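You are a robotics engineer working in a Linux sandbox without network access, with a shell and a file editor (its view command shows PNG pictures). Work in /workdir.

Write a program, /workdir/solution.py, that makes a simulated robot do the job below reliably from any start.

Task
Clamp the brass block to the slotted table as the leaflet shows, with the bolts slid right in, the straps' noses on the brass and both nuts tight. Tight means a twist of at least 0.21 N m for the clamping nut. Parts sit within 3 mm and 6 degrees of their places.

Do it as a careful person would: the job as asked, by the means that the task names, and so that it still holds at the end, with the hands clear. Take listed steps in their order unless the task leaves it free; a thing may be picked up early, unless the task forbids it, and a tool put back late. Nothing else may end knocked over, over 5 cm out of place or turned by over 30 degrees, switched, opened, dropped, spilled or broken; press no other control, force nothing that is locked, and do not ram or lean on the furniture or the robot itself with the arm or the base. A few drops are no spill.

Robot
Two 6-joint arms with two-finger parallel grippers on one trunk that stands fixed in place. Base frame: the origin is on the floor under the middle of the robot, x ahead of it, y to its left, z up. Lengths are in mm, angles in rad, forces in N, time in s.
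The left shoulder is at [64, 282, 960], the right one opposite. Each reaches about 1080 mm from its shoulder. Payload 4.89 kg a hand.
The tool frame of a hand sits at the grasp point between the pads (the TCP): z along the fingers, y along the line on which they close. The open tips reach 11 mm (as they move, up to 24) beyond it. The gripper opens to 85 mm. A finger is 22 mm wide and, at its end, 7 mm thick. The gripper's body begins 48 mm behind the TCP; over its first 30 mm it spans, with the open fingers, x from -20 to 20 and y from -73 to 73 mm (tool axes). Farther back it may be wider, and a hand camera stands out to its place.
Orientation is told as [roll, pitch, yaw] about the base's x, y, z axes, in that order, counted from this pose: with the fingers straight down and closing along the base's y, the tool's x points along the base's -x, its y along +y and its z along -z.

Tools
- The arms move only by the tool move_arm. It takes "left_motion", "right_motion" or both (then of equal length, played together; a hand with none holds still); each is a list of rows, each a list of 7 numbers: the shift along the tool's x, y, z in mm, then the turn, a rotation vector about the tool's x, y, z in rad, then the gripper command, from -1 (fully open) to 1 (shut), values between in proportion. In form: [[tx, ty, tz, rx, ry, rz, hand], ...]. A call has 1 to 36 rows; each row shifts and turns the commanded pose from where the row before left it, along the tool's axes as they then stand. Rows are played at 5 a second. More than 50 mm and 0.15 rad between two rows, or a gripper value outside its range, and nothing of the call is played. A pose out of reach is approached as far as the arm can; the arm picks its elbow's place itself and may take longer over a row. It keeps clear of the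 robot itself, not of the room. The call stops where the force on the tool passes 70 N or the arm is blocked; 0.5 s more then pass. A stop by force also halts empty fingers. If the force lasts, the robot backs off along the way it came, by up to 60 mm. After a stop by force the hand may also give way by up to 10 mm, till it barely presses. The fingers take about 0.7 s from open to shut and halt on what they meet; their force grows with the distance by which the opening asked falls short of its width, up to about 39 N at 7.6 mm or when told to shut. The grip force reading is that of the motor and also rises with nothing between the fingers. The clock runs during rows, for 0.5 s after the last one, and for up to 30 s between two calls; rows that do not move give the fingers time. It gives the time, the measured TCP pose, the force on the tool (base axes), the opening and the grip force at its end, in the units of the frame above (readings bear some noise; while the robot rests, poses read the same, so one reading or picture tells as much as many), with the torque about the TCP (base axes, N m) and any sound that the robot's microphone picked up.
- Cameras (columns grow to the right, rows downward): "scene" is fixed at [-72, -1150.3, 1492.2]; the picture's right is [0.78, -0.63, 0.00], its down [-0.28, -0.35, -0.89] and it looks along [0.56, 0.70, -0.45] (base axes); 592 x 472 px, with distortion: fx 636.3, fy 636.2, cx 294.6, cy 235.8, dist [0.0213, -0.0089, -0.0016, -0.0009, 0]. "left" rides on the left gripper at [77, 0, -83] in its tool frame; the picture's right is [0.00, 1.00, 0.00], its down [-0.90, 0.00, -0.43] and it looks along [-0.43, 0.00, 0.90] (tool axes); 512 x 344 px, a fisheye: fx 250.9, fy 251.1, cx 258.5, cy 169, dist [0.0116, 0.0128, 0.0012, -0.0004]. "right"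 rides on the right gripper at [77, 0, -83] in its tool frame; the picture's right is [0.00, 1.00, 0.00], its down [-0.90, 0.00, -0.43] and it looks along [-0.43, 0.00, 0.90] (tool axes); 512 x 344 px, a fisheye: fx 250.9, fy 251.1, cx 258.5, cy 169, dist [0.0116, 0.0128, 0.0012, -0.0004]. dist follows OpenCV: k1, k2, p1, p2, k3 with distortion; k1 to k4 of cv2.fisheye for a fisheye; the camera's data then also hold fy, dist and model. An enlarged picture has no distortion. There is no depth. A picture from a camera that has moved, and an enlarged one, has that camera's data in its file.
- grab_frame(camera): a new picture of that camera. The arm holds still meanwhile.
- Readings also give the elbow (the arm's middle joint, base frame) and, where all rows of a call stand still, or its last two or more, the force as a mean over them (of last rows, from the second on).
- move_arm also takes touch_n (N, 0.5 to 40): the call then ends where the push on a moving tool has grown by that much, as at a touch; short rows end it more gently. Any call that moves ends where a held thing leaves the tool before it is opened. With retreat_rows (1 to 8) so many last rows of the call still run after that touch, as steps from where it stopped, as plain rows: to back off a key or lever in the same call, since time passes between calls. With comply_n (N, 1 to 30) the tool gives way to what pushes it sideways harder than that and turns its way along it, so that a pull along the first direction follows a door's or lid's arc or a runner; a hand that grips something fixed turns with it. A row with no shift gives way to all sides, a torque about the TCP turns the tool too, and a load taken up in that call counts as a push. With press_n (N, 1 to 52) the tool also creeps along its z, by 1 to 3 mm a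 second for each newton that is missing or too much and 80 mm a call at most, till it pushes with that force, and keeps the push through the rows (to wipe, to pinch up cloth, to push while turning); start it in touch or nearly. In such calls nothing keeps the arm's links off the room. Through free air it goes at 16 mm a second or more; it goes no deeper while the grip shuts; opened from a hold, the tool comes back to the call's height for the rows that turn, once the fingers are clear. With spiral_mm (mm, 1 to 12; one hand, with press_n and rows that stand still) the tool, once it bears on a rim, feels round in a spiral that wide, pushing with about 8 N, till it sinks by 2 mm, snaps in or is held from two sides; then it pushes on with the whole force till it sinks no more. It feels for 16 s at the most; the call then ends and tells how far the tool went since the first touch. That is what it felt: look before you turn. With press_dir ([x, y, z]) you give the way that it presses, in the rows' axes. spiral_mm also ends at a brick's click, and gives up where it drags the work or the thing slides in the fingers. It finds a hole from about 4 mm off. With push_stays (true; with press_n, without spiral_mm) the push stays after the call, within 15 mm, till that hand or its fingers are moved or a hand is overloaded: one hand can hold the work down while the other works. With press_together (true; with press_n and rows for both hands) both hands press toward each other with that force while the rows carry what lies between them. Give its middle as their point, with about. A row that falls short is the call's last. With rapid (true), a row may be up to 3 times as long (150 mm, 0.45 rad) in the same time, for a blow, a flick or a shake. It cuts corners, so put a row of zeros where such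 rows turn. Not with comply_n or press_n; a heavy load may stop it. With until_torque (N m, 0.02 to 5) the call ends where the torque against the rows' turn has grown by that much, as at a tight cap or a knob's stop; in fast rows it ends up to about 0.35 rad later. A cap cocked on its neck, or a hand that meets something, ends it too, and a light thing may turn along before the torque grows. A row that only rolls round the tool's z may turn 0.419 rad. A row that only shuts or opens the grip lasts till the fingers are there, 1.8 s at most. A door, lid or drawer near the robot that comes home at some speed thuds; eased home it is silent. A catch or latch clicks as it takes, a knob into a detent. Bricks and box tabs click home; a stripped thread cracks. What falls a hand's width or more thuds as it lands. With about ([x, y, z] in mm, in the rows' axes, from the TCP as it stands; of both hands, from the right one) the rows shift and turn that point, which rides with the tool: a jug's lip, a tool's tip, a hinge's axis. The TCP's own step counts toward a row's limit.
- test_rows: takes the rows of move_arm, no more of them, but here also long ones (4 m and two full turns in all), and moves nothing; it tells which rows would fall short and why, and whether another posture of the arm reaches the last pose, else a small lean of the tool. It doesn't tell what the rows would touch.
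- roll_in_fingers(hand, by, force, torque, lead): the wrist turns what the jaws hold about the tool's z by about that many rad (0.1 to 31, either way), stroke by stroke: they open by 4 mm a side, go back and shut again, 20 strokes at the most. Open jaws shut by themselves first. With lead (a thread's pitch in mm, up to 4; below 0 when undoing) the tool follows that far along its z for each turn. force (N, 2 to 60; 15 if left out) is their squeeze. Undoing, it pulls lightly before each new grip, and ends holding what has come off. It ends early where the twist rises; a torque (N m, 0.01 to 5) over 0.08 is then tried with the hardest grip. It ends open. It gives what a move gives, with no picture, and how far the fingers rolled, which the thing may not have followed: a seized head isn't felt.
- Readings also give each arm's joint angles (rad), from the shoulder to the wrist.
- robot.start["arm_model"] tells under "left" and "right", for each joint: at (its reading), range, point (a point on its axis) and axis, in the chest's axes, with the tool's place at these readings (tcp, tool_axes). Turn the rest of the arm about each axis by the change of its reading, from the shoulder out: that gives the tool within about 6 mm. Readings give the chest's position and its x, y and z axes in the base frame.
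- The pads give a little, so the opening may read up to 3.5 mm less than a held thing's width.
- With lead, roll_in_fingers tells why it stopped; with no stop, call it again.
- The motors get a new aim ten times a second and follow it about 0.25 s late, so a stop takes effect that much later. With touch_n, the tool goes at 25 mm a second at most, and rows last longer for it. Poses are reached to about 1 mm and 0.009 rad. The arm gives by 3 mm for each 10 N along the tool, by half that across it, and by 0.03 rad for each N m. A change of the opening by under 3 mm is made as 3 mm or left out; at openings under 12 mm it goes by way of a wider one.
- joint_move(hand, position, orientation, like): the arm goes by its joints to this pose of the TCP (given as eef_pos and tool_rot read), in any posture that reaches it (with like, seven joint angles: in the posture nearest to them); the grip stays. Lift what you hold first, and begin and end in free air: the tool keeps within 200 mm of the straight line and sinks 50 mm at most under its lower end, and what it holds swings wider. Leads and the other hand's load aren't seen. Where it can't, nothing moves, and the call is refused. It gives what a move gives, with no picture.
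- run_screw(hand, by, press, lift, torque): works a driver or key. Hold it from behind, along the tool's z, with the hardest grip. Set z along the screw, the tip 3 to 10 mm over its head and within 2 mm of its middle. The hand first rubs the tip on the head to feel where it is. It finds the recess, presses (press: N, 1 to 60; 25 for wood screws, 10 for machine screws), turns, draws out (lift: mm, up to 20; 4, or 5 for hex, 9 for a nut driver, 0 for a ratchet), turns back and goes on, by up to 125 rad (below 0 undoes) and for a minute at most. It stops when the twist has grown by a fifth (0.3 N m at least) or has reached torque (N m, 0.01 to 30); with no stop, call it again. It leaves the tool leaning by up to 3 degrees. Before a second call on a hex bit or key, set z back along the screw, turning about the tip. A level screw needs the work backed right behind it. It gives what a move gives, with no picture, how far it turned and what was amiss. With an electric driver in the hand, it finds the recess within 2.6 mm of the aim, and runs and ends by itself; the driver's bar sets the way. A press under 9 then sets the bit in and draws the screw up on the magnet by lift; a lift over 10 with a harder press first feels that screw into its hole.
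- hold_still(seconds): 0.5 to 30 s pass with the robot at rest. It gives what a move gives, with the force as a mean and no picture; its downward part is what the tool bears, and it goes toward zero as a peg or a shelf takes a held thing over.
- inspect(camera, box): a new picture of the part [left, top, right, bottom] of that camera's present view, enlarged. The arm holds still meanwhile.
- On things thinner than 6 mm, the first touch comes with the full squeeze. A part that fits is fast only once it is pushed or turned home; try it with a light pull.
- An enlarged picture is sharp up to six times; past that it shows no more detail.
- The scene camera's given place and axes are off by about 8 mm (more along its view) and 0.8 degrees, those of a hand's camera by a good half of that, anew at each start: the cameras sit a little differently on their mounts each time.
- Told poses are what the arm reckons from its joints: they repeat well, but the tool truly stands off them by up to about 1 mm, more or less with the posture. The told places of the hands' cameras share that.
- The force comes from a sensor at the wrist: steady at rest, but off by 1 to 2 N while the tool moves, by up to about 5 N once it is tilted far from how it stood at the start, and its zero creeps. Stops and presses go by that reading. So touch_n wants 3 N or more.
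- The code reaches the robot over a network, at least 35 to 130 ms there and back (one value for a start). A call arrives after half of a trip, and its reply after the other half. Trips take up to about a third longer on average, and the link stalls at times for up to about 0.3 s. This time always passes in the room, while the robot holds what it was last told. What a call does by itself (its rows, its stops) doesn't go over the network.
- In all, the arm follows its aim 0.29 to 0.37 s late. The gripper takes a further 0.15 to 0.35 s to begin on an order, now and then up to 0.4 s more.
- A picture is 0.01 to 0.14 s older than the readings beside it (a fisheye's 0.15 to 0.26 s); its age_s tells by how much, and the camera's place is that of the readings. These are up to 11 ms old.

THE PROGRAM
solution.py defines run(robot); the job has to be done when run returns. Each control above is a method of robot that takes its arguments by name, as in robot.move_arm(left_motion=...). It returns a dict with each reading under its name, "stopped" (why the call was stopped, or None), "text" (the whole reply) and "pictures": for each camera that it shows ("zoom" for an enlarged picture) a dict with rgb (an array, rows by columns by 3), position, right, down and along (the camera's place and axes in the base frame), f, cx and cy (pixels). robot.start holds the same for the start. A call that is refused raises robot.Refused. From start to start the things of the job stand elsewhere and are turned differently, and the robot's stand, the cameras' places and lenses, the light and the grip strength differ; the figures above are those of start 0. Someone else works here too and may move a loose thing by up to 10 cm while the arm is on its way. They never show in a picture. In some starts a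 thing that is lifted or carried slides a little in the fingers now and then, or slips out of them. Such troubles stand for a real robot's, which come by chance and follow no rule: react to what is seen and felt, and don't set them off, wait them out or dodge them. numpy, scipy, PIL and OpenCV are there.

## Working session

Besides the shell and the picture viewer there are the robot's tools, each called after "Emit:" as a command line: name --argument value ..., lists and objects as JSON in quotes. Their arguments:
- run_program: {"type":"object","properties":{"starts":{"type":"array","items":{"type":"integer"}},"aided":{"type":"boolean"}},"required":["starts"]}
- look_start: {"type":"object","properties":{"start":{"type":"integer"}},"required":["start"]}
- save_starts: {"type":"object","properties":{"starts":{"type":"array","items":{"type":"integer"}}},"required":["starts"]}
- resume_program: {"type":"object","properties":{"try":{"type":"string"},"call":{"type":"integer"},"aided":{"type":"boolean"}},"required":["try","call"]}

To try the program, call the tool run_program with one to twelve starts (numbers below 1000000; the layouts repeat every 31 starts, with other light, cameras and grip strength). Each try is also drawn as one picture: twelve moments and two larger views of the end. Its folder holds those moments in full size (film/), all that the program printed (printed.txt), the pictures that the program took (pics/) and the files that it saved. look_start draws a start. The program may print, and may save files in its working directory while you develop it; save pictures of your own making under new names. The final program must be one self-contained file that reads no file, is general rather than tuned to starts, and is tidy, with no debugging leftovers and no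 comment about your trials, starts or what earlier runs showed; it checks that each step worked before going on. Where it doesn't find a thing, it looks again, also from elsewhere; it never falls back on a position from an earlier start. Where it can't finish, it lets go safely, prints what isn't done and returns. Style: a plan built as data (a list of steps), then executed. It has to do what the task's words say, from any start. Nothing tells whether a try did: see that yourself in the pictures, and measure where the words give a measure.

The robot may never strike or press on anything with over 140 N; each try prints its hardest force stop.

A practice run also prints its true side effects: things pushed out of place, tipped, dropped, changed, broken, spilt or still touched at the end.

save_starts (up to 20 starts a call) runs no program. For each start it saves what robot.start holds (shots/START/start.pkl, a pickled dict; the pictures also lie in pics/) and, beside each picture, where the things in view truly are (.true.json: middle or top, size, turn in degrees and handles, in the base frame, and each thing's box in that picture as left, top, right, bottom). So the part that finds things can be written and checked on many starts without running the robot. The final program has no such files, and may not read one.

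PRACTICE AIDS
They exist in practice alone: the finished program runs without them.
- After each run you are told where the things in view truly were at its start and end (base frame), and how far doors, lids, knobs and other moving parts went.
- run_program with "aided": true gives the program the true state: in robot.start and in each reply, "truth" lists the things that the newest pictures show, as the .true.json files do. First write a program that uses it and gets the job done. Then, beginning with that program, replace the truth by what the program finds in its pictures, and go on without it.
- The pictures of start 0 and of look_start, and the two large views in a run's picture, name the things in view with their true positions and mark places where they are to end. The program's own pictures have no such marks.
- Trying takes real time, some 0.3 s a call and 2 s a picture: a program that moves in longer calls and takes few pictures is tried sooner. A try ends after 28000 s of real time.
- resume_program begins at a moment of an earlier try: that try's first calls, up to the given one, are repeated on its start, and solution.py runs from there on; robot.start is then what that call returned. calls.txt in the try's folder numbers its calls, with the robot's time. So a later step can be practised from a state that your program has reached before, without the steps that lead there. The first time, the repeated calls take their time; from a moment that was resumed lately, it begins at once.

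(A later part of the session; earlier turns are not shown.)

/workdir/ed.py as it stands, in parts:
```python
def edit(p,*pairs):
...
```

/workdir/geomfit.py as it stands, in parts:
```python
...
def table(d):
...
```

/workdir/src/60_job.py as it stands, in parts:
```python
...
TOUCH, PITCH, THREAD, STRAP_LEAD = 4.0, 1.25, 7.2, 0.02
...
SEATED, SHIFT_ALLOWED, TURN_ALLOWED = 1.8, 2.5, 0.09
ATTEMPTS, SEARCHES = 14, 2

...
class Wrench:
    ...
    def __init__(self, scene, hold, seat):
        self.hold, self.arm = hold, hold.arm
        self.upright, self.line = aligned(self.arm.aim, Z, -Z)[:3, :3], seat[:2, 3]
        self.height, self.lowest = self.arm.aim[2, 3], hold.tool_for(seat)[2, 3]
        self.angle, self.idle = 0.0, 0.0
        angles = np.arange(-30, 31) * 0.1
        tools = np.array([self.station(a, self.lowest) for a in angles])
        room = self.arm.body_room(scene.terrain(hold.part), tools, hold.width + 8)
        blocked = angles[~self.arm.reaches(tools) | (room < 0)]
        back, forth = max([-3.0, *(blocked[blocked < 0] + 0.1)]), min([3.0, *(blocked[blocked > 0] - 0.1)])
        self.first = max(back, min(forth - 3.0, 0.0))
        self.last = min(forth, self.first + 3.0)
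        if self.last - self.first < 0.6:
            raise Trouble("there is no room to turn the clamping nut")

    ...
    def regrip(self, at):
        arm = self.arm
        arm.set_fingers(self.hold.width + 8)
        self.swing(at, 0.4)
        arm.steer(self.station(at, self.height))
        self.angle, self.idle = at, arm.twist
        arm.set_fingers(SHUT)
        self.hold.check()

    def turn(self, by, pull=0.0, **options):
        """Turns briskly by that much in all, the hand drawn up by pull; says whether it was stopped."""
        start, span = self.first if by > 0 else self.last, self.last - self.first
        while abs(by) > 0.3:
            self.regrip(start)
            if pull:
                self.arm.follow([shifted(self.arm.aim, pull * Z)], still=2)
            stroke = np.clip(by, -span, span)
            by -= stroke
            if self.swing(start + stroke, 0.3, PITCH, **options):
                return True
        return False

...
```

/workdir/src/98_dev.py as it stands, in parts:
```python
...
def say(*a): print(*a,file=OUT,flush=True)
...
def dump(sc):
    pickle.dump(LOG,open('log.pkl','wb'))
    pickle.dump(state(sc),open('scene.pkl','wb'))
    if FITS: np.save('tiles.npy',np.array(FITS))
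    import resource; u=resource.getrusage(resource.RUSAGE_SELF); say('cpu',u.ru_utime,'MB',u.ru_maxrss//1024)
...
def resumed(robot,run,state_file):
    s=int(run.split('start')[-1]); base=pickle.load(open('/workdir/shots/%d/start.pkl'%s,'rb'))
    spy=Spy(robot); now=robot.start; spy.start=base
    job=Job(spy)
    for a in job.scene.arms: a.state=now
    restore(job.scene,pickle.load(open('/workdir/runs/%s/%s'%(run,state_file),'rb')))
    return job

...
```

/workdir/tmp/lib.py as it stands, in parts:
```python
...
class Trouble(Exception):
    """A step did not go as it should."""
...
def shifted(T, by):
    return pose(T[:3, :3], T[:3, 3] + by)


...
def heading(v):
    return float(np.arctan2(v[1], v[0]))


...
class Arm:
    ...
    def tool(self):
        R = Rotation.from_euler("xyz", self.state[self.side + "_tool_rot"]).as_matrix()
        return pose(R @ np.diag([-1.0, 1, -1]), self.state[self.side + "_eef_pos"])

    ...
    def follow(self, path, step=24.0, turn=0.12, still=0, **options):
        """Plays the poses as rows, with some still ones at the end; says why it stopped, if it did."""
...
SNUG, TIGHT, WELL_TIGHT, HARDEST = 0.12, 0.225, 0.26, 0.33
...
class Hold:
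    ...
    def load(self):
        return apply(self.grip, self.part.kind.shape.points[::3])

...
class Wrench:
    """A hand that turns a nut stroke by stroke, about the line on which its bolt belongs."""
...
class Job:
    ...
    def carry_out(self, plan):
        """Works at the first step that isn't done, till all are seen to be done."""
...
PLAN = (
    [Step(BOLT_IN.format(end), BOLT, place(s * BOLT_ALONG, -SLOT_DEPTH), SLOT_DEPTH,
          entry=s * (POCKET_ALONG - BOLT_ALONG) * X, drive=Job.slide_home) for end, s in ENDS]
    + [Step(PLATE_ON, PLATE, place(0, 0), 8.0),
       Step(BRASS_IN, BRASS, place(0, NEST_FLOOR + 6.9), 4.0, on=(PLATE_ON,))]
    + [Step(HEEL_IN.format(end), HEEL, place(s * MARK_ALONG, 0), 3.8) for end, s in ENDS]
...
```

```bash
cd /workdir && cat src/97_drop.txt src/98_dev.py src/99_d.py src/99_rd.py build.sh dv.sh off.py tl.py vw.py ed.py
```

```text
_travel=Scene.travel; DROPPED=set(); RNG=[]; PDROP=.65
def travel(self,arm,end,held=None,load=None):
    if not RNG: RNG.append(np.random.default_rng(int(abs(self.arms[0].lens['position'][0]*1000+self.arms[0].lens['f']*1e4))))
    rng=RNG[0]
    if held is not None and id(held) not in DROPPED:
        DROPPED.add(id(held))
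        if rng.random()<PDROP:
            path=arm.route(self.terrain(held,least=BOARD_HEIGHT+59),end,load); k=max(3,int(len(path)*rng.uniform(.2,.95)))
            arm.follow(path[:k],still=1); up=arm.nearest(shifted(arm.aim,(30+rng.uniform(0,25))*Z)); arm.follow([up],still=1)
            for _ in range(20):
                c=apply(up,(0,0,22)); R=spin(level(rng.uniform(0,6.28))*rng.uniform(.3,1.0)); T=pose(R@up[:3,:3],c+R@(up[:3,3]-c))
                if arm.reaches(T[None],15)[0] and arm.body_room(self.terrain(held,least=68),T[None],85)[0]>5 and -T[2,2]>.45: arm.follow(arm.between(up,T),still=2); break
            say('!! DEVDROP',held.kind.name,apply(arm.aim,(0,0,22)).round()); arm.set_fingers(min(arm.gap+25,85)); arm.follow(arm.between(arm.aim,up),still=1); arm.set_fingers(0)
            raise Trouble('dev drop')
    return _travel(self,arm,end,held,load)
Scene.travel=travel
import pickle,time,os,traceback
np.set_printoptions(precision=2,suppress=True,linewidth=200)
LOG=[]; OUT=open('dev.txt','w'); JOB=[]; NC=[0]
def say(*a): print(*a,file=OUT,flush=True)
class Spy:
    def __init__(s,r): s.r=r; s.start=r.start; s.Refused=r.Refused
    def __getattr__(s,n):
        f=getattr(s.r,n)
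        def g(**k):
            out=f(**k); NC[0]+=1
            if 'thud' in out['text'].lower() or 'crack' in out['text'].lower() or 'spiral_mm' in k or (out.get('stopped') and not k.get('touch_n') and not k.get('until_torque')): say('   TEXT',[l for l in out['text'].split('\n') if not l.startswith(('left_','right_','chest','time_s'))])
            return out
        return g
_pic=Arm.picture
def picture(self,point,radius):
    v=_pic(self,point,radius); v.side=self.side; v.tool=self.tool; v.gap=self.gap; v.raw=np.clip(v.rgb/self.gains,0,255).round().astype(np.uint8); v.n=len(LOG); LOG.append((v.side,v.raw,v.f,v.centre,v.T.copy(),v.tool,v.gap)); return v
Arm.picture=picture
_play=Arm.play
def play(self,poses,**o):
    st=_play(self,poses,**o)
    if o or len(poses)<6 or st: 
        d=offset(self.aim,self.tool)
        say('   #%d'%NC[0],self.side[0],len(poses)-1,{k:v for k,v in o.items() if k!='press_dir'} or '',(st or '')[:24],'miss',d[:3],(d[3:]*1000).round().astype(int),'z %.1f'%self.tool[2,3],'F',self.force,'gap',self.gap)
    return st
Arm.play=play
FITS=[]
_refine=refine
import sys
def refine(shape,T,views,*a,**k):
    f=_refine(shape,T,views,*a,**k); who=sys._getframe(1).f_code.co_name
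    if who in('pick','measure','sight','inspect','resting','examine','review'):
        d=offset(T,f.T); FITS.append(tile(who,shape,f,views[0],a[2] if len(a)>2 else ()))
        say(' ',who,'v%d'%views[0].n,'%.2f/%.2f'%(f.score,f.weakest),'at',f.T[:3,3],'moved',d[:3],np.degrees(d[3:]))
    return f
def wrap(cls,name,fmt=None):
    f=getattr(cls,name)
    def g(self,*a,**k):
        r=f(self,*a,**k)
        if fmt: say(' ',name,fmt(self,a,r))
        return r
    setattr(cls,name,g)
mv=lambda s,a,m: m and ('%.1f'%m.cost,m.arm.side,'final' if m.final else 'stage',m.end is not None and str(m.end[:3,3].round())+' up %.1f'%m.end[2,2],'slant %.0f'%np.degrees(np.arccos(np.clip(-m.grasp[2,2],-1,1))),int(m.width),int(m.opening))
wrap(Planner,'from_rest',mv); wrap(Planner,'from_hand',mv); wrap(Planner,'anyhow',mv)
wrap(Job,'lower',lambda s,a,r:'over %.2f'%r)
wrap(Hold,'measure',lambda s,a,r:s.grip[:3,3])
def tile(who,sh,f,v,scr,size=256):
    c=v.project(apply(f.T,sh.middle)[None])[0]; r=sh.radius*v.scale(f.T[:3,3])*1.1
    if sh is TABLE: c=np.array([256,256.]); r=256
    k=size/(2*r); M=np.array([[k,0,size/2-k*c[0]],[0,k,size/2-k*c[1]]])
    im=cv2.warpAffine(v.raw,M,(size,size),flags=cv2.INTER_CUBIC)
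    for p in np.rint(v.outline(sh,f.T,scr)[1]*k+M[:,2]).astype(int):
        if 0<=p[0]<size and 0<=p[1]<size: im[p[1],p[0]]=(0,255,255)
    cv2.putText(im,'%s v%d %.2f'%(who,v.n,f.score),(3,12),0,.42,(255,255,0)); return im
def dump(sc):
    pickle.dump(LOG,open('log.pkl','wb'))
    pickle.dump(state(sc),open('scene.pkl','wb'))
    if FITS: np.save('tiles.npy',np.array(FITS))
    import resource; u=resource.getrusage(resource.RUSAGE_SELF); say('cpu',u.ru_utime,'MB',u.ru_maxrss//1024)
def state(sc):
    return dict(table=sc.table,board=sc.board,leaflet=sc.leaflet,bench=sc.bench,parts=[(p.kind.name,p.T) for p in sc.parts],seats=[p.seat for p in sc.parts],clutter=sc.clutter>0,bare=sc.bare,mounts=[a.mount for a in sc.arms],gains=[a.gains for a in sc.arms],aims=[a.aim for a in sc.arms],openings=[a.opening for a in sc.arms])
def restore(sc,d):
    sc.table,sc.board,sc.leaflet,sc.bench=d['table'],d['board'],d['leaflet'],d['bench']
    for p,(n,T),seat in zip(sc.parts,d['parts'],d['seats']): p.T,p.seat=T,seat and seat.replace('brass block','brass')
    sc.clutter=d['clutter']*np.float32(CLUTTER_HEIGHT); sc.bare=d['bare']
    for a,m,g,aim,o in zip(sc.arms,d['mounts'],d['gains'],d['aims'],d['openings']): a.mount,a.gains,a.aim,a.opening=m,g,aim,o
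_advance=Job.advance
def advance(self,step):
    say('==',step.name,'call',NC[0],'t',max(a.state['time_s'] for a in self.scene.arms)); pickle.dump(state(self.scene),open('state%d.pkl'%NC[0],'wb'))
    return _advance(self,step)
Job.advance=advance
def resumed(robot,run,state_file):
    s=int(run.split('start')[-1]); base=pickle.load(open('/workdir/shots/%d/start.pkl'%s,'rb'))
    spy=Spy(robot); now=robot.start; spy.start=base
    job=Job(spy)
    for a in job.scene.arms: a.state=now
    restore(job.scene,pickle.load(open('/workdir/runs/%s/%s'%(run,state_file),'rb')))
    return job

_sw=Wrench.swing
def swing(self,to,rate,pitch=0.,**o):
    r=_sw(self,to,rate,pitch,**o)
    if o: say('  swing',o,'STOP' if r else '','%.2f'%(self.angle-self.first),self.arm.twist,self.arm.force,'grip',self.arm.state[self.arm.side+'_grasp_force'],self.arm.gap)
    return r
Wrench.swing=swing
wrap(Wrench,'borne',lambda s,a,r:'%.2f grip %.0f'%(r,s.arm.state[s.arm.side+'_grasp_force']))
_rec=Job.recover
def recover(self,step):
    say('!! TROUBLE',sys.exc_info()[1],'call',NC[0]); return _rec(self,step)
Job.recover=recover
_fp=Scene.find_parts
def find_parts(self,views,*k):
    _fp(self,views,*k); say('  found',len(k),[(p.kind.name[:2],p.T is not None and str(p.middle.round()),p.T is not None and round(p.T[2,2],1)) for p in self.parts if p.seat is None])
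Scene.find_parts=find_parts
_ini=Job.__init__
def ini(self,robot): _ini(self,robot); JOB.append(self)
Job.__init__=ini
_run=run
_travel=Scene.travel; DROPPED=set(); RNG=[]; PDROP=.65
def travel(self,arm,end,held=None,load=None):
    if not RNG: RNG.append(np.random.default_rng(int(abs(self.arms[0].lens['position'][0]*1000+self.arms[0].lens['f']*1e4))))
    rng=RNG[0]
    if held is not None and id(held) not in DROPPED:
        DROPPED.add(id(held))
        if rng.random()<PDROP:
            path=arm.route(self.terrain(held,least=BOARD_HEIGHT+59),end,load); k=max(3,int(len(path)*rng.uniform(.2,.95)))
            arm.follow(path[:k],still=1); up=arm.nearest(shifted(arm.aim,(30+rng.uniform(0,25))*Z)); arm.follow([up],still=1)
            for _ in range(20):
                c=apply(up,(0,0,22)); R=spin(level(rng.uniform(0,6.28))*rng.uniform(.3,1.0)); T=pose(R@up[:3,:3],c+R@(up[:3,3]-c))
                if arm.reaches(T[None],15)[0] and arm.body_room(self.terrain(held,least=68),T[None],85)[0]>5 and -T[2,2]>.45: arm.follow(arm.between(up,T),still=2); break
            say('!! DEVDROP',held.kind.name,apply(arm.aim,(0,0,22)).round()); arm.set_fingers(min(arm.gap+25,85)); arm.follow(arm.between(arm.aim,up),still=1); arm.set_fingers(0)
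            raise Trouble('dev drop')
    return _travel(self,arm,end,held,load)
Scene.travel=travel
def run(robot):
    try: _run(Spy(robot))
    except Exception: traceback.print_exc(file=OUT); OUT.flush(); print('CRASH')
    finally: dump(JOB[0].scene)
_travel=Scene.travel; DROPPED=set(); RNG=[]; PDROP=.65
def travel(self,arm,end,held=None,load=None):
    if not RNG: RNG.append(np.random.default_rng(int(abs(self.arms[0].lens['position'][0]*1000+self.arms[0].lens['f']*1e4))))
    rng=RNG[0]
    if held is not None and id(held) not in DROPPED:
        DROPPED.add(id(held))
        if rng.random()<PDROP:
            path=arm.route(self.terrain(held,least=BOARD_HEIGHT+59),end,load); k=max(3,int(len(path)*rng.uniform(.2,.95)))
            arm.follow(path[:k],still=1); up=arm.nearest(shifted(arm.aim,(30+rng.uniform(0,25))*Z)); arm.follow([up],still=1)
            for _ in range(20):
                c=apply(up,(0,0,22)); R=spin(level(rng.uniform(0,6.28))*rng.uniform(.3,1.0)); T=pose(R@up[:3,:3],c+R@(up[:3,3]-c))
                if arm.reaches(T[None],15)[0] and arm.body_room(self.terrain(held,least=68),T[None],85)[0]>5 and -T[2,2]>.45: arm.follow(arm.between(up,T),still=2); break
            say('!! DEVDROP',held.kind.name,apply(arm.aim,(0,0,22)).round()); arm.set_fingers(min(arm.gap+25,85)); arm.follow(arm.between(arm.aim,up),still=1); arm.set_fingers(0)
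            raise Trouble('dev drop')
    return _travel(self,arm,end,held,load)
Scene.travel=travel
def run(robot):
    import json
    run_,state_=json.load(open('/workdir/tmp/resume.json'))[:2]
    job=resumed(robot,run_,state_); sc=job.scene
    for a in sc.arms:
        if a.distance(a.aim)>4: a.aim=a.tool
    try:
        try: job.carry_out(PLAN)
        except Trouble as t: print('GAVE UP',t)
        job.finish(); print([s.name for s in PLAN if not job.part_of(s.name)],job.amiss)
    except Exception: traceback.print_exc(file=OUT); OUT.flush(); print('CRASH')
    finally: dump(sc)
#!/bin/bash
cd /workdir
cat src/[0-8]*.py > solution.py
if [ -n "$1" ]; then cat src/98_dev.py src/99_$1.py >> solution.py; fi
python3 -m py_compile solution.py && wc -l solution.py
#!/bin/bash
# dv.sh start [grep-pattern]
d=$(ls -d /workdir/runs/*_start$1 | tail -1)
sed 's/np.float64//g; s/np.int64//g; s/  */ /g; s/\[ /[/g; s/ \]/]/g; s/stopped in row/ROW/; s/(right h*//; s/(left h*//' $d/dev.txt | tr -d "'" | grep -E "${2:-.}"
"""offline helpers"""
import pickle,sys,time,glob
import numpy as np,cv2
np.set_printoptions(precision=2,suppress=True,linewidth=200)
src=''.join(open(f).read() for f in sorted(glob.glob('/workdir/src/[0-8]*.py')))
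open('/workdir/tmp/lib.py','w').write(src)
sys.path.insert(0,'/workdir/tmp')
from lib import *
from tru import truth
def load(path):
    out=[]
    for side,rgb,f,c,T,tool,gap in pickle.load(open(path,'rb')):
        v=View(dict(rgb=rgb,f=f,cx=c[0],cy=c[1]),T,[(hand_shape(gap),tool)]); v.side=side; out.append(v)
    return out
def draw(v,items,im=None):
    im=np.clip(v.rgb,0,255).astype(np.uint8).copy() if im is None else im
    for sh,T in items:
        _,px,_=v.outline(sh,T)
        for p in np.rint(px).astype(int): im[p[1],p[0]]=(0,255,255)
    return im
def crop(v,sh,T,size=300,pad=1.25,items=None):
    c=v.project(apply(T,sh.middle)[None])[0]; r=sh.radius*v.scale(T[:3,3])*pad; k=size/(2*r)
    M=np.array([[k,0,size/2-k*c[0]],[0,k,size/2-k*c[1]]])
    im=cv2.warpAffine(np.clip(v.rgb,0,255).astype(np.uint8),M,(size,size),flags=cv2.INTER_CUBIC)
    for s2,T2 in (items or [(sh,T)]):
        _,px,_=v.outline(s2,T2)
        for p in np.rint(px*k+M[:,2]).astype(int):
            if 0<=p[0]<size and 0<=p[1]<size: im[p[1],p[0]]=(0,255,255)
    return im
def save(name,ims,cols):
    ims=list(ims)
    while len(ims)%cols: ims.append(np.zeros_like(ims[0]))
    cv2.imwrite('/workdir/tmp/'+name,np.vstack([np.hstack(ims[k:k+cols]) for k in range(0,len(ims),cols)])[...,::-1])
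def scene(run):
    d=pickle.load(open(run+'/scene.pkl','rb')); sc=Scene.__new__(Scene)
    sc.table,sc.board,sc.leaflet,sc.bench=d['table'],d['board'],d['leaflet'],d['bench']
    sc.parts=[]
    for n,T in d['parts']:
        p=Part(next(k for k in KINDS if k.name==n)); p.T=T; sc.parts.append(p)
    sc.clutter=d['clutter']*np.float32(CLUTTER_HEIGHT); sc.bare=d['bare']
    class R: start=pickle.load(open('/workdir/shots/0/start.pkl','rb'))
    sc.arms=Arm(R,'right'),Arm(R,'left')
    for a,m in zip(sc.arms,d['mounts']): a.mount=m
    return sc
def job_at(run,state):
    d=pickle.load(open('runs/%s/%s'%(run,state),'rb'))
    class R: start=pickle.load(open('/workdir/shots/0/start.pkl','rb'))
    job=Job(R); sc=job.scene
    sc.table,sc.board,sc.leaflet,sc.bench=d['table'],d['board'],d['leaflet'],d['bench']
    for p,(n,T),seat in zip(sc.parts,d['parts'],d['seats']): p.T,p.seat=T,seat
    sc.clutter=d['clutter']*np.float32(CLUTTER_HEIGHT); sc.bare=d['bare']
    return job
def stable(shape):
    """(up direction, basin radius) of the hull's stable faces"""
    h=ConvexHull(shape.corners); out=[]
    P=np.array(list(itertools.product(*[np.linspace(a,b,25) for a,b in zip(shape.corners.min(0),shape.corners.max(0))])))
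    com=P[shape.outside(P)<=0].mean(0)
    for e in np.unique(h.equations.round(3),axis=0):
        on=shape.corners[np.abs(shape.corners@e[:3]+e[3])<.05]; R=aligning(e[:3],Z)
        try: h2=ConvexHull((on@R.T)[:,:2])
        except Exception: continue
        m=-(h2.equations[:,:2]@(R@com)[:2]+h2.equations[:,2]).max(); ht=-(com@e[:3]+e[3])
        if m>0: out.append((-e[:3],np.degrees(np.arctan2(m,ht))))
    return out
"""tl.py run 'v v v' cols: fit tiles by view number"""
import sys,numpy as np,cv2,glob,re
d=sorted(glob.glob('/workdir/runs/'+sys.argv[1]))[-1]; t=np.load(d+'/tiles.npy')
vs=[int(m.group(1)) for m in re.finditer(r'^  (?:pick|measure|sight|resting|examine|review) v(\d+)',open(d+'/dev.txt').read(),re.M)]
want=[int(v) for v in sys.argv[2].split()]; cols=int(sys.argv[3]) if len(sys.argv)>3 else 4
ims=[t[i] for i,v in enumerate(vs) if v in want]
while len(ims)%cols: ims.append(np.zeros_like(ims[0]))
cv2.imwrite('/workdir/tmp/t.png',np.vstack([np.hstack(ims[k:k+cols]) for k in range(0,len(ims),cols)])[...,::-1]); print(len(t))
"""vw.py run 'n n n' cols [size]: raw views"""
import sys,pickle,glob,numpy as np,cv2
d=sorted(glob.glob('/workdir/runs/'+sys.argv[1]))[-1]; L=pickle.load(open(d+'/log.pkl','rb')); size=int(sys.argv[4]) if len(sys.argv)>4 else 320
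ims=[]
for n in map(int,sys.argv[2].split()):
    im=L[n][1]; o=np.zeros((512,512,3),np.uint8); o[:im.shape[0],:im.shape[1]]=im[:512,:512]; o=cv2.resize(o,(size,size),interpolation=cv2.INTER_AREA); cv2.putText(o,str(n),(3,12),0,.45,(255,255,0)); ims.append(o)
cols=int(sys.argv[3])
while len(ims)%cols: ims.append(np.zeros_like(ims[0]))
cv2.imwrite('/workdir/tmp/v.png',np.vstack([np.hstack(ims[k:k+cols]) for k in range(0,len(ims),cols)])[...,::-1])
def edit(p,*pairs):
    p='/workdir/src/'+p; s=open(p).read()
    for a,b in pairs:
        if isinstance(a,tuple):
            i=s.index(a[0]); j=s.index(a[1],i) if a[1] else len(s); s=s[:i]+b+s[j:]
        else:
            assert s.count(a)==1,(p,a,s.count(a)); s=s.replace(a,b)
    open(p,'w').write(s)
```

```bash
cd /workdir && ./build.sh
```

```text
1924 solution.py
```

Emit:
run_program --starts '[43]'

```text
start 43: the program ran to its end; ended at 1785 s after 928 calls; force stops 0; side effects: none; picture: runs/027_start43/film.png
truly, at the start (base frame, mm): slotted table middle [809.0, -245.0, 797.0], turned -84.0 degrees; nest plate middle [881.0, 266.0, 796.0], turned -27.0 degrees; brass block middle [773.0, 252.0, 796.0], turned 24.0 degrees; slot bolt middle [838.0, 52.0, 818.0], turned -93.0 degrees; heel block middle [898.0, 49.0, 805.0], turned -93.0 degrees; strap clamp middle [808.0, 143.0, 794.0], turned 87.0 degrees; slot bolt middle [834.0, -14.0, 818.0], turned -93.0 degrees; heel block middle [891.0, -56.0, 803.0], turned -3.0 degrees; strap clamp middle [878.0, 130.0, 794.0], turned -93.0 degrees; clamping nut middle [756.0, 55.0, 795.0], turned -7.0 degrees; clamping nut middle [785.0, -30.0, 795.0], turned 18.0 degrees; leaflet middle [839.0, -606.0, 913.0], turned -90.0 degrees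; clamp set board middle [842.0, 114.0, 787.0], turned -93.0 degrees; large screwdriver middle [844.0, 542.0, 792.0], turned -112.0 degrees; digital scale tare button middle [1009.0, -330.0, 799.0], slid to -0.0 (shut 0.0, open 2.0)
truly, at the end (base frame, mm): slotted table middle [809.0, -245.0, 797.0], turned -84.0 degrees; nest plate middle [809.0, -245.0, 813.0], turned -84.0 degrees; brass block middle [809.0, -245.0, 824.0], turned -83.0 degrees; slot bolt middle [814.0, -295.0, 824.0], turned 97.0 degrees; heel block middle [818.0, -326.0, 817.0], turned 96.0 degrees; strap clamp middle [815.0, -300.0, 836.0], turned -84.0 degrees; slot bolt middle [803.0, -195.0, 824.0], turned -78.0 degrees; heel block middle [800.0, -164.0, 817.0], turned -83.0 degrees; strap clamp middle [802.0, -190.0, 836.0], turned 100.0 degrees; clamping nut middle [814.0, -295.0, 847.0], turned -159.0 degrees; clamping nut middle [803.0, -195.0, 847.0], turned 49.0 degrees; leaflet middle [839.0, -606.0, 913.0], turned -90.0 degrees; large screwdriver middle [844.0, 542.0, 792.0], turned -112.0 degrees
truly, parts that move: digital scale tare button slides from 0 (shut) to 2 (open) mm: -0 at the start, -0 to -0 on the way, -0 at the end; drill lever turns from 0 (shut) to 72 (open) degrees: -0 at the start, -0 to -0 on the way, -0 at the end; tailstock handwheel turns from 0 (shut) to 360 (open) degrees: -0 at the start, -0 to -0 on the way, -0 at the end; drill switch turns from 0 (shut) to 24 (open) degrees: 0 at the start, 0 to 0 on the way, 0 at the end
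Trying again to set the nest plate on the pins: the nest plate is no longer where it was.
Trying again to set the nest plate on the pins: the nest plate is not where it was.
Trying again to screw the first nut tight: the right arm was stopped on its way (stopped in row 6 (right hand): the held thing left the tool; the commanded pose is now the measured one).
Trying again to screw the first nut tight: the clamping nut is not in the fingers.
The brass block is clamped.
```

```bash
cd /workdir && cat src/99_t.py src/99_r.py; ls runs | tail -20; ls runs/025_start10 runs/025_start11; cat tmp/resume.json
```

```text
import json
def run(robot):
    run_,state_=json.load(open('/workdir/tmp/resume.json'))[:2]
    job=resumed(robot,run_,state_); sc=job.scene
    step=next(s for s in PLAN if not job.part_of(s.name)); seat=sc.table@step.seat; yaw=np.degrees(heading(sc.table[:3,0]))
    def tell(tag):
        arm=sc.arms[0]
        tr=robot.grab_frame(camera='right')['truth']; tr=tr['things'] if isinstance(tr,dict) else tr; out=[]
        for t in tr:
            c=t.get('centre') or t.get('top')
            if t['name'] in('slot bolt','strap clamp','clamping nut') and np.linalg.norm(np.array(c[:2])-seat[:2,3])<12:
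                key=[k for k in t if 'turn' in k or 'yaw' in k][0]; out.append('%s %.0f'%(t['name'][:4],(t[key]-yaw+90)%180-90))
        say('>>',tag,sorted(out),arm.twist,arm.force,'z %.1f'%arm.tool[2,3])
    def tighten(w):
        arm=w.arm
        def shift(v): arm.play([arm.aim,shifted(arm.aim,v)]+[shifted(arm.aim,v)]*2)
        w.turn(60,SNUG); tell('snug')
        for n,pull in enumerate((0,3,5,7)):
            arm.set_fingers(37); w.swing(w.last,.4); arm.steer(w.swung(w.upright,w.angle,arm.aim[2,3]-w.upright[2,3])); arm.set_fingers(0)
            for k in range(8 if n==0 else 4):
                w.swing(w.angle-(.25 if n==0 else .5),.25,PITCH,still=2); tell('  back %d'%k)
            for k in range(3):
                w.regrip(); shift(pull*Z); tell(' pull %d'%pull)
                st=w.swing(w.last,.3,PITCH,until_torque=SNUG+.03); tell(' fwd %.2f %s'%(w.angle-w.first,bool(st)))
                arm.set_fingers(37); arm.steer(w.swung(w.upright,w.angle,w.lowest-w.upright[2,3]))
                if st: break
        w.turn(2.5,HARDEST); tell('hard'); w.borne(); tell('borne')
    Wrench.tighten=tighten
    try: job.advance(step); tell('end')
    except Exception: traceback.print_exc(file=OUT); OUT.flush()
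    finally: dump(sc)
def run(robot):
    import json
    run_,state_=json.load(open('/workdir/tmp/resume.json'))[:2]
    job=resumed(robot,run_,state_); sc=job.scene
    for a in sc.arms:
        if a.distance(a.aim)>4: a.aim=a.tool
    try:
        try: job.carry_out(PLAN)
        except Trouble as t: print('GAVE UP',t)
        job.finish(); print([s.name for s in PLAN if not job.part_of(s.name)],job.amiss)
    except Exception: traceback.print_exc(file=OUT); OUT.flush(); print('CRASH')
    finally: dump(sc)
018_start2
019_start3
019_start4
019_start5
019_start6
020_start1
021_start1
022_start10
022_start5
022_start6
022_start7
023_start7
024_start7
025_start10
025_start11
025_start15
025_start5
026_start39
026_start40
027_start43
runs/025_start10:
calls.txt
dev.txt
film
film.png
log.pkl
pics
printed.txt
scene.pkl
solution.py
state123.pkl
state152.pkl
state184.pkl
state217.pkl
state253.pkl
state285.pkl
state316.pkl
state348.pkl
state380.pkl
state409.pkl
state440.pkl
state470.pkl
state63.pkl
state657.pkl
state93.pkl
tiles.npy

runs/025_start11:
calls.txt
dev.txt
film
film.png
log.pkl
pics
printed.txt
scene.pkl
solution.py
state123.pkl
state152.pkl
state187.pkl
state216.pkl
state226.pkl
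state239.pkl
state275.pkl
state307.pkl
state340.pkl
state369.pkl
state401.pkl
state433.pkl
state623.pkl
state63.pkl
state93.pkl
tiles.npy
["022_start7","state419.pkl"]
```

```bash
cd /workdir && cat > src/99_t.py <<'EOF'
import json
def run(robot):
    run_,state_=json.load(open('/workdir/tmp/resume.json'))[:2]
    job=resumed(robot,run_,state_); sc=job.scene
    yaw=np.degrees(heading(sc.table[:3,0]))
    def tell(w,tag):
        arm=w.arm
        tr=robot.grab_frame(camera='right')['truth']; tr=tr['things'] if isinstance(tr,dict) else tr; out=[]
        for t in tr:
            c=t.get('centre') or t.get('top')
            if t['name'] in('slot bolt','strap clamp') and np.linalg.norm(np.array(c[:2])-w.line)<12:
                key=[k for k in t if 'turn' in k or 'yaw' in k][0]; out.append('%s %.1f'%(t['name'][:4],(t[key]-yaw+90)%180-90))
        say('>>',tag,sorted(out),arm.twist,arm.force,'z %.1f'%arm.tool[2,3])
    _s=Wrench.swing; N=[0]
    def swing(self,to,rate,pitch=0.,**o):
        a=self.angle; r=_s(self,to,rate,pitch,**o)
        if pitch:
            N[0]+=1
            if r or N[0]<3 or o.get('until_torque')!=SNUG: tell(self,'swing %.2f %s %s'%(self.angle-a,o,bool(r)))
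        return r
    Wrench.swing=swing
    _b=Wrench.borne
    def borne(self):
        r=_b(self); tell(self,'borne'); N[0]=0; return r
    Wrench.borne=borne
    try: job.carry_out(PLAN)
    except Exception: traceback.print_exc(file=OUT); OUT.flush()
    finally: dump(sc)
EOF
echo '["025_start10","state470.pkl"]' > tmp/resume.json; ./build.sh t; ./dv.sh 10 '^==' | tail -3; ls shots
```

```text
2049 solution.py
== lay the second strap on call 440 t 897.4
== screw the first nut tight call 470 t 950.6
== screw the second nut tight call 657 t 1258.1
0
1
10
11
12
13
14
15
16
17
18
19
2
3
4
5
6
7
8
9
```

Emit:
resume_program --try "025_start10" --call 470 --aided true

```text
start 10: the program ran to its end; ended at 1590 s after 406 calls; force stops 0; side effects: none; picture: runs/028_start10/film.png
truly, at the start (base frame, mm): slotted table middle [734.0, -267.0, 797.0], turned -91.0 degrees; nest plate middle [800.0, 261.0, 796.0], turned 5.0 degrees; brass block middle [684.0, 228.0, 796.0], turned -86.0 degrees; slot bolt middle [745.0, 52.0, 818.0], turned -86.0 degrees; heel block middle [864.0, 95.0, 790.0], turned -7.0 degrees; strap clamp middle [703.0, 138.0, 794.0], turned 94.0 degrees; slot bolt middle [744.0, -26.0, 818.0], turned 103.0 degrees; heel block middle [789.0, -24.0, 804.0], turned -53.0 degrees; strap clamp middle [774.0, 134.0, 794.0], turned -86.0 degrees; clamping nut middle [648.0, 21.0, 792.0], turned -38.0 degrees; clamping nut middle [708.0, -91.0, 786.0], turned -61.0 degrees; clamp set board middle [740.0, 114.0, 787.0], turned -86.0 degrees; large screwdriver middle [744.0, 543.0, 792.0], turned -112.0 degrees; t-handle key middle [795.0, 485.0, 784.0], turned -35.0 degrees; sheet offcut middle [896.0, 405.0, 781.0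], turned -90.0 degrees; wooden mallet middle [840.0, 446.0, 811.0], turned -90.0 degrees
truly, at the end (base frame, mm): slotted table middle [734.0, -267.0, 797.0], turned -91.0 degrees; nest plate middle [734.0, -267.0, 813.0], turned -91.0 degrees; brass block middle [734.0, -267.0, 824.0], turned -91.0 degrees; slot bolt middle [735.0, -216.0, 824.0], turned -90.0 degrees; heel block middle [735.0, -186.0, 817.0], turned -91.0 degrees; strap clamp middle [735.0, -212.0, 836.0], turned 89.0 degrees; slot bolt middle [733.0, -318.0, 824.0], turned 95.0 degrees; heel block middle [733.0, -349.0, 817.0], turned -91.0 degrees; strap clamp middle [733.0, -322.0, 836.0], turned -91.0 degrees; clamping nut middle [735.0, -216.0, 847.0], turned -67.0 degrees; clamping nut middle [733.0, -317.0, 847.0], turned -147.0 degrees; digital scale tare button middle [909.0, -330.0, 799.0], slid to -0.0 (shut 0.0, open 2.0); steel gear middle [930.0, -415.0, 789.0], turned -90.0 degrees; leaflet middle [750.0, -625.0, 913.0], turned -90.0 degrees; drill chip middle [885.0, -188.0, 782.0], turned -48.0 degrees; job card middle [905.0, -535.0, 781.0], turned -96.0 degrees
truly, parts that move: tailstock handwheel turns from 0 (shut) to 360 (open) degrees: -0 at the start, -0 to -0 on the way, -0 at the end; feed handwheel turns from 0 (shut) to 360 (open) degrees: 0 at the start, 0 to 0 on the way, 0 at the end; drill lever turns from 0 (shut) to 72 (open) degrees: -0 at the start, -0 to -0 on the way, -0 at the end; drill switch turns from 0 (shut) to 24 (open) degrees: 0 at the start, 0 to 0 on the way, 0 at the end; digital scale tare button slides from 0 (shut) to 2 (open) mm: -0 at the start, -0 to -0 on the way, -0 at the end; table clamp screw turns from 0 (shut) to 360 (open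) degrees: 0 at the start, 0 to 0 on the way, 0 at the end
```

```bash
cd /workdir && ./dv.sh 10 '^(==|>>|!!| borne|Trace|  File|[A-Z])'
```

```text
== screw the first nut tight call 0 t 950.7
>> swing 3.00 {until_torque: 0.12} False [slot -6.1, stra 0.9] 0.03 [-0.8 -0.8 1.1] z 873.6
>> swing 3.00 {until_torque: 0.12} False [slot -6.1, stra 0.9] 0.03 [0.3 0.7 1.1] z 872.6
>> swing 2.99 {until_torque: 0.12} True [slot -7.1, stra -0.1] -0.03 [1.5 2.1 -1.4] z 866.9
>> swing -2.00 {still: 2} False [slot 5.9, stra -0.1] 0.0 [0.3 0.3 -1.4] z 867.1
>> swing 1.27 {until_torque: 0.15} True [slot 5.9, stra -0.1] -0.16 [-2.4 1.7 -6.8] z 871.0
>> swing 0.55 {until_torque: 0.33} True [slot 5.9, stra -0.1] -0.33 [-1.9 1.3 -1.4] z 866.2
 borne 0.32 grip 22
>> borne [slot 5.9, stra -0.1] 0.32 [0.5 0.7 -1.5] z 865.9
== screw the second nut tight call 181 t 1245.3
>> swing 3.00 {until_torque: 0.12} False [slot -5.1, stra -0.1] 0.01 [-0.6 3.8 0.7] z 873.4
>> swing 3.00 {until_torque: 0.12} False [slot -6.1, stra -0.1] 0.04 [-0.7 2.9 0.2] z 872.9
>> swing 2.99 {until_torque: 0.12} True [slot -6.1, stra -0.1] -0.09 [0.5 1.5 -0.9] z 867.3
>> swing -2.00 {still: 2} False [slot 1.9, stra -0.1] 0.0 [1.1 1.4 -1.9] z 867.3
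>> swing 1.24 {until_torque: 0.15} True [slot 0.9, stra -0.1] -0.16 [-2.6 2. -2.2] z 868.3
>> swing 0.49 {until_torque: 0.33} True [slot 0.9, stra -0.1] -0.04 [1.2 1.9 -1.7] z 867.1
 borne 0.26 grip 22
>> borne [slot 0.9, stra -0.1] 0.28 [0.5 1.5 -1.9] z 866.3
```

```bash
cd /workdir && for r in 020_start1 021_start1 023_start7 024_start7; do echo "--- $r"; grep '^>>' runs/$r/dev.txt | sed "s/'//g; s/  */ /g" | head -48 | cut -c1-110; done
```

```text
--- 020_start1
>> -5 -10 -13 -14 -17 -17 -19
>> -7 -13 -12 -18 -22 -19 -19 -20 -22 -15 -17 -16
--- 021_start1
>> start [clam -30.0, slot -7.0, stra 0.0] [-0.1 -1. -0.3] 0.01
>> none undone [clam 87.0, slot -6.0, stra 0.0] [-2.4 -2.9 0.5] -0.02
>> fwd [clam 82.0, slot -6.0, stra 0.0] [ 4.3 -2.1 3.4] 0.03
>> tight F=[ 4.2 -2.1 3.3] [clam -49.0, slot -6.0, stra -1.0] [ 2.3 -2.9 2.4] 0.09
>> up3 undone [clam 55.0, slot -6.0, stra 0.0] [-4.8 -2. 2.6] -0.04
>> fwd [clam 49.0, slot -6.0, stra 0.0] [ 1.9 -2.7 0. ] 0.05
>> tight F=[ 3.2 -2.4 -5.7] [clam -48.0, slot -6.0, stra -1.0] [ 2.1 -2.5 -0.7] 0.09
>> in1 undone [clam 55.0, slot -6.0, stra 0.0] [-1.6 -2.8 0.9] -0.03
>> fwd [clam 50.0, slot -6.0, stra -1.0] [-2.2 -3.2 3. ] 0.04
>> tight F=[-0.5 -4.4 3. ] [clam -48.0, slot -6.0, stra -1.0] [ 3.1 -4.6 0.3] 0.12
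>> in2 undone [clam 55.0, slot -6.0, stra 0.0] [-4.3 -1.9 2.4] -0.03
>> fwd [clam 50.0, slot -6.0, stra -1.0] [ 1.5 -3.5 2.7] 0.05
>> tight F=[-1.6 -6.7 3.2] [clam -47.0, slot -6.0, stra -1.0] [ 2.7 -3.9 0.8] 0.10
>> across1.5 undone [clam 55.0, slot -5.0, stra 0.0] [-6.1 0.5 1. ] -0.04
>> fwd [clam 50.0, slot -5.0, stra 0.0] [-3.5 -2.2 4.6] 0.06
>> tight F=[ 2.2 -3.3 3.8] [clam -50.0, slot -6.0, stra -1.0] [ 1.7 -5.4 1. ] 0.12
>> up2in1 undone [clam 56.0, slot -5.0, stra 0.0] [-2.6 0.8 0.2] -0.05
>> fwd [clam 50.0, slot -5.0, stra 0.0] [-4. -5.3 4.6] 0.05
>> tight F=[-3.1 -5.5 1.3] [clam -47.0, slot -5.0, stra -1.0] [ 1.4 -3.3 0.7] 0.10
--- 023_start7
>> on [clam -8.0 [ 0.2 -0.2 15.1], slot -0.0 [ 0.3 -0.2 -15.9], stra 1.0 [-4.7 0.1 -3.9]]
>> stroke [clam 2.0 [-1.7 -0.1 14.1], slot -6.0 [ -0.7 -0.1 -15.9], stra 1.0 [-5.8 -0.8 -3.9]]
>> stroke [clam 12.0 [-0.7 -0.1 13.1], slot -6.0 [ -0.7 -0.1 -15.9], stra 1.0 [-4.7 0.1 -3.9]]
>> stroke [clam 19.0 [-0.7 -0.1 13.1], slot -6.0 [ -0.7 -0.1 -15.9], stra 1.0 [-4.7 0.1 -3.9]]
>> stroke [clam 28.0 [-0.8 -1.1 12.1], slot -6.0 [ -0.7 -0.1 -15.9], stra 1.0 [-4.7 0.1 -3.9]]
>> stroke [clam 36.0 [-0.7 0.9 11.1], slot -6.0 [ -0.7 0.9 -15.9], stra 1.0 [-4.7 0.1 -3.9]]
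>> stroke [clam 44.0 [-0.7 -0.1 11.1], slot -6.0 [ -0.7 -0.1 -15.9], stra 1.0 [-4.7 0.1 -3.9]]
>> stroke [clam 56.0 [-0.7 -0.1 10.1], slot -6.0 [ -0.7 -0.1 -15.9], stra 1.0 [-4.7 0.1 -3.9]]
>> stroke [clam 64.0 [-0.8 -1.1 10.1], slot -6.0 [ -0.7 -0.1 -15.9], stra 1.0 [-4.7 0.1 -3.9]]
>> stroke [clam 73.0 [-0.8 -1.1 9.1], slot -6.0 [ -0.7 -0.1 -15.9], stra 1.0 [-4.7 0.1 -3.9]]
>> stroke [clam 81.0 [-0.7 -0.1 9.1], slot -6.0 [ -0.7 -0.1 -15.9], stra 1.0 [-4.7 0.1 -3.9]]
>> stroke [clam 89.0 [-0.7 -0.1 8.1], slot -6.0 [ -0.7 -0.1 -15.9], stra 1.0 [-4.7 0.1 -3.9]]
>> stroke [clam -82.0 [-0.7 -0.1 8.1], slot -6.0 [ -0.7 -0.1 -15.9], stra 1.0 [-4.7 0.1 -3.9]]
>> stroke [clam -69.0 [-0.7 -0.1 7.1], slot -6.0 [ -0.7 -0.1 -15.9], stra 1.0 [-4.7 0.1 -3.9]]
>> stroke [clam 89.0 [-0.7 -0.1 7.1], slot -6.0 [ -0.7 -0.1 -15.9], stra 1.0 [-4.7 0.1 -3.9]]
>> stroke [clam 48.0 [-0.7 -0.1 7.1], slot -6.0 [ -0.7 -0.1 -15.9], stra 1.0 [-4.7 0.1 -3.9]]
>> end [clam 45.0 [-0.7 -0.1 7.1], slot -7.0 [ -0.7 -0.1 -15.9], stra -0.0 [-4.7 0.1 -3.9]]
--- 024_start7
>> snug [clam -54, slot -7, stra 1] -0.06 [-1.4 -0.1 -0.8] z 866.3
>> back 0 [clam -39, slot -6, stra 1] -0.03 [-2.6 1.4 -0.2] z 866.1
>> back 1 [clam -25, slot -6, stra 1] 0.0 [-0.2 -0.3 -0.7] z 866.1
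>> back 2 [clam -11, slot -6, stra 1] 0.03 [ 0. -0.7 -0.5] z 866.1
>> back 3 [clam 3, slot -5, stra 1] 0.02 [-0.2 -0.4 -0.4] z 866.1
>> back 4 [clam 18, slot -1, stra 1] 0.02 [-0.2 -0.6 -0.4] z 866.1
>> back 5 [clam 32, slot 6, stra 1] 0.02 [-0.9 -0.6 -0.6] z 866.1
>> back 6 [clam 46, slot 6, stra 1] 0.01 [-0.1 -0.8 -0.7] z 866.1
>> back 7 [clam 61, slot 6, stra 1] 0.0 [-0.5 -0.2 -0.6] z 866.1
>> pull 0 [clam 60, slot 6, stra 1] 0.01 [-0.1 0.2 -0.5] z 867.5
>> fwd 1.34 True [clam -11, slot 5, stra 1] -0.1 [-0.1 0. -0.3] z 867.3
>> back 0 [clam 17, slot 5, stra 1] 0.0 [-2.4 1. -0.9] z 866.2
>> back 1 [clam 45, slot 6, stra 1] 0.03 [-0.7 0. -1. ] z 866.3
>> back 2 [clam 74, slot 6, stra 1] 0.02 [-0.4 0.2 -0.6] z 866.3
>> back 3 [clam -77, slot 6, stra 1] 0.0 [-0.4 -0.2 -1. ] z 866.3
>> pull 3 [clam -83, slot 1, stra 1] 0.01 [ 0.3 0.2 -8.7] z 867.5
>> fwd 2.12 True [clam -24, slot -4, stra 1] -0.11 [-1. 0.7 -0.7] z 867.4
>> back 0 [clam 4, slot -4, stra 1] 0.03 [-0.2 -0.3 -0.5] z 866.2
>> back 1 [clam 33, slot 6, stra 1] 0.03 [-1.6 0.2 -0.5] z 866.2
>> back 2 [clam 62, slot 6, stra 1] 0.01 [-0.5 -0.3 -0.6] z 866.2
>> back 3 [clam 90, slot 6, stra 1] 0.0 [ 0. -0.2 -0.6] z 866.2
>> pull 5 [clam 89, slot 5, stra 1] 0.04 [ 0.3 0.3 -11.3] z 867.1
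>> fwd 2.10 True [clam -23, slot 4, stra 1] -0.17 [-2.6 1.3 -4. ] z 868.5
>> back 0 [clam 6, slot 4, stra 1] -0.01 [-0.8 3.9 -0.3] z 866.6
>> back 1 [clam 34, slot 4, stra 1] -0.01 [-2.1 1.9 -0.3] z 866.7
>> back 2 [clam 63, slot 5, stra 1] 0.0 [-2.5 1.3 -0.2] z 866.7
>> back 3 [clam -88, slot 6, stra 1] 0.0 [-2.8 1.3 1.5] z 866.8
>> pull 7 [clam 89, slot 4, stra 1] 0.01 [ 0.1 1.6 -16.2] z 867.6
>> fwd 3.00 True [clam -75, slot 2, stra 1] 0.11 [-3.2 0.4 -5.1] z 869.0
>> hard [clam 59, slot 1, stra 1] -0.03 [-0.1 -0.4 -0.5] z 866.0
>> borne [clam 53, slot -0, stra -0] 0.3 [ 0.2 -0.6 -0.4] z 865.6
>> end [clam 53, slot -0, stra -0] 0.02 [-0.2 -0.5 -0.5] z 916.2
```

```bash
cd /workdir && python3 - <<'EOF'
from ed import edit
edit('60_job.py',
(('    def turn(self, by','    def borne'),'''    def turn(self, by, **options):
        """Turns briskly by that much in all; says whether it was stopped."""
        start, span = self.first if by > 0 else self.last, self.last - self.first
        while abs(by) > 0.3:
            self.regrip(start)
            stroke = np.clip(by, -span, span)
            by -= stroke
            if self.swing(start + stroke, 0.3, PITCH, **options):
                return True
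        return False

    def snug_up(self):
        """Runs the nut down. That drags the bolt's head askew in the slot, so the nut is backed off till the head
        lies against the other wall and turned on till it is square; a pull holds it so while the nut comes down."""
        arm = self.arm
        if not self.turn(60.0, until_torque=SNUG):
            raise Trouble("the clamping nut does not come down")
        self.turn(-1.8, still=2)
        self.regrip(self.first + 0.6)
        for _ in range(2):
            arm.follow([shifted(arm.aim, (arm.force - self.unloaded) * GIVE)], still=3)
        self.swing(self.first, 0.15, PITCH, still=2)
        self.swing(self.first + HEAD_PLAY, 0.05, PITCH, still=2)
        arm.follow([shifted(arm.aim, 6 * Z)], still=2)
        self.swing(self.last, 0.3, PITCH, until_torque=SNUG + 0.03)

'''),
('self.angle, self.idle = at, arm.twist','self.angle, self.idle, self.unloaded = at, arm.twist, arm.force'),
('self.angle, self.idle = 0.0, 0.0','self.angle, self.idle, self.unloaded = 0.0, 0.0, self.arm.force'),
('ATTEMPTS, SEARCHES = 14, 2','HEAD_PLAY, GIVE = 0.1, np.array([0.15, 0.15, 0.3])\nATTEMPTS, SEARCHES = 14, 2'))
EOF
./build.sh t
```

```text
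2055 solution.py
```

Emit:
resume_program --try "025_start10" --call 470 --aided true

```text
start 10: the program ran to its end; ended at 1726 s after 499 calls; force stops 0; side effects: none; picture: runs/029_start10/film.png
truly, at the start (base frame, mm): slotted table middle [734.0, -267.0, 797.0], turned -91.0 degrees; nest plate middle [800.0, 261.0, 796.0], turned 5.0 degrees; brass block middle [684.0, 228.0, 796.0], turned -86.0 degrees; slot bolt middle [745.0, 52.0, 818.0], turned -86.0 degrees; heel block middle [864.0, 95.0, 790.0], turned -7.0 degrees; strap clamp middle [703.0, 138.0, 794.0], turned 94.0 degrees; slot bolt middle [744.0, -26.0, 818.0], turned 103.0 degrees; heel block middle [789.0, -24.0, 804.0], turned -53.0 degrees; strap clamp middle [774.0, 134.0, 794.0], turned -86.0 degrees; clamping nut middle [648.0, 21.0, 792.0], turned -38.0 degrees; clamping nut middle [708.0, -91.0, 786.0], turned -61.0 degrees; clamp set board middle [740.0, 114.0, 787.0], turned -86.0 degrees; large screwdriver middle [744.0, 543.0, 792.0], turned -112.0 degrees; t-handle key middle [795.0, 485.0, 784.0], turned -35.0 degrees; sheet offcut middle [896.0, 405.0, 781.0], turned -90.0 degrees; wooden mallet middle [840.0, 446.0, 811.0], turned -90.0 degrees
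truly, at the end (base frame, mm): slotted table middle [734.0, -267.0, 797.0], turned -91.0 degrees; nest plate middle [734.0, -267.0, 813.0], turned -91.0 degrees; brass block middle [734.0, -267.0, 824.0], turned -91.0 degrees; slot bolt middle [735.0, -216.0, 824.0], turned -97.0 degrees; heel block middle [736.0, -186.0, 817.0], turned -92.0 degrees; strap clamp middle [735.0, -211.0, 836.0], turned 86.0 degrees; slot bolt middle [733.0, -318.0, 824.0], turned 83.0 degrees; heel block middle [733.0, -349.0, 817.0], turned -92.0 degrees; strap clamp middle [733.0, -322.0, 836.0], turned -93.0 degrees; clamping nut middle [735.0, -216.0, 847.0], turned -162.0 degrees; clamping nut middle [733.0, -318.0, 847.0], turned 115.0 degrees; digital scale tare button middle [909.0, -330.0, 799.0], slid to -0.0 (shut 0.0, open 2.0); steel gear middle [930.0, -415.0, 789.0], turned -90.0 degrees; leaflet middle [750.0, -625.0, 913.0], turned -90.0 degrees; drill chip middle [885.0, -188.0, 782.0], turned -48.0 degrees; job card middle [905.0, -535.0, 781.0], turned -96.0 degrees
truly, parts that move: digital scale tare button slides from 0 (shut) to 2 (open) mm: -0 at the start, -0 to -0 on the way, -0 at the end; table clamp screw turns from 0 (shut) to 360 (open) degrees: 0 at the start, 0 to 0 on the way, 0 at the end
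```

```bash
cd /workdir && ./dv.sh 10 '^(==|>>|!!| borne|Trace|  File|[A-Z])'
```

```text
== screw the first nut tight call 0 t 950.7
>> swing 3.00 {until_torque: 0.12} False [slot -6.1, stra 0.9] 0.03 [0. -2.1 0.6] z 874.1
>> swing 3.00 {until_torque: 0.12} False [slot -6.1, stra 0.9] 0.03 [-0.5 -0.5 1.9] z 874.1
>> swing 2.03 {until_torque: 0.12} True [slot -6.1, stra -0.1] -0.12 [0.8 0.4 -0.9] z 868.0
>> swing -1.80 {still: 2} False [slot 5.9, stra -0.1] -0.02 [0.2 0.9 -1.5] z 867.2
>> swing -0.60 {still: 2} False [slot 5.9, stra -0.1] -0.02 [-0.8 1.5 -1.3] z 867.0
>> swing 0.10 {still: 2} False [slot 0.9, stra -0.1] 0.0 [0.7 1. -1.9] z 867.0
>> swing 2.90 {until_torque: 0.15} False [slot -0.1, stra -0.1] 0.11 [-0.6 1.1 -13.8] z 868.0
>> swing 1.60 {until_torque: 0.33} True [slot -0.1, stra -0.1] -0.33 [0.6 0.9 -1.4] z 867.6
 borne 0.25 grip 22
>> borne [slot -4.1, stra -1.1] 0.15 [0.6 1.1 -1.9] z 867.7
>> swing 2.82 {until_torque: 0.33} True [slot -4.1, stra -2.1] -0.04 [0.8 1.2 -1.9] z 868.0
 borne 0.25 grip 22
>> borne [slot -6.1, stra -3.1] 0.08 [0.3 -1.9 -0.7] z 867.7
== screw the second nut tight call 229 t 1319.9
>> swing 3.00 {until_torque: 0.12} False [slot -6.1, stra 0.9] 0.04 [1.4 3.2 1.5] z 876.6
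>> swing 3.00 {until_torque: 0.12} False [slot -6.1, stra 0.9] 0.02 [-0.9 3.1 2.1] z 875.3
>> swing 2.33 {until_torque: 0.12} True [slot -6.1, stra -0.1] -0.16 [-0.1 1. -1.7] z 870.6
>> swing -1.80 {still: 2} False [slot 5.9, stra -0.1] -0.03 [0.8 5.2 -1.2] z 870.4
>> swing -0.60 {still: 2} False [slot 5.9, stra -0.1] -0.03 [-0.9 3.5 -2.] z 870.5
>> swing 0.10 {still: 2} False [slot 0.9, stra -0.1] 0.02 [0.8 1.3 -2.7] z 870.6
>> swing 2.90 {until_torque: 0.15} False [slot -0.1, stra -0.1] 0.11 [0.7 2.1 -13.9] z 872.5
>> swing 1.40 {until_torque: 0.33} True [slot -1.1, stra -0.1] -0.26 [1.9 1.2 -1.9] z 870.1
 borne 0.25 grip 22
>> borne [slot -4.1, stra -2.1] 0.2 [0. 1. -1.2] z 870.3
>> swing 3.00 {until_torque: 0.33} False [slot -4.1, stra -2.1] 0.06 [0.4 1.2 -1.9] z 869.7
 borne 0.25 grip 22
>> borne [slot -6.1, stra -3.1] 0.24 [1. 4.5 -2.] z 870.1
```

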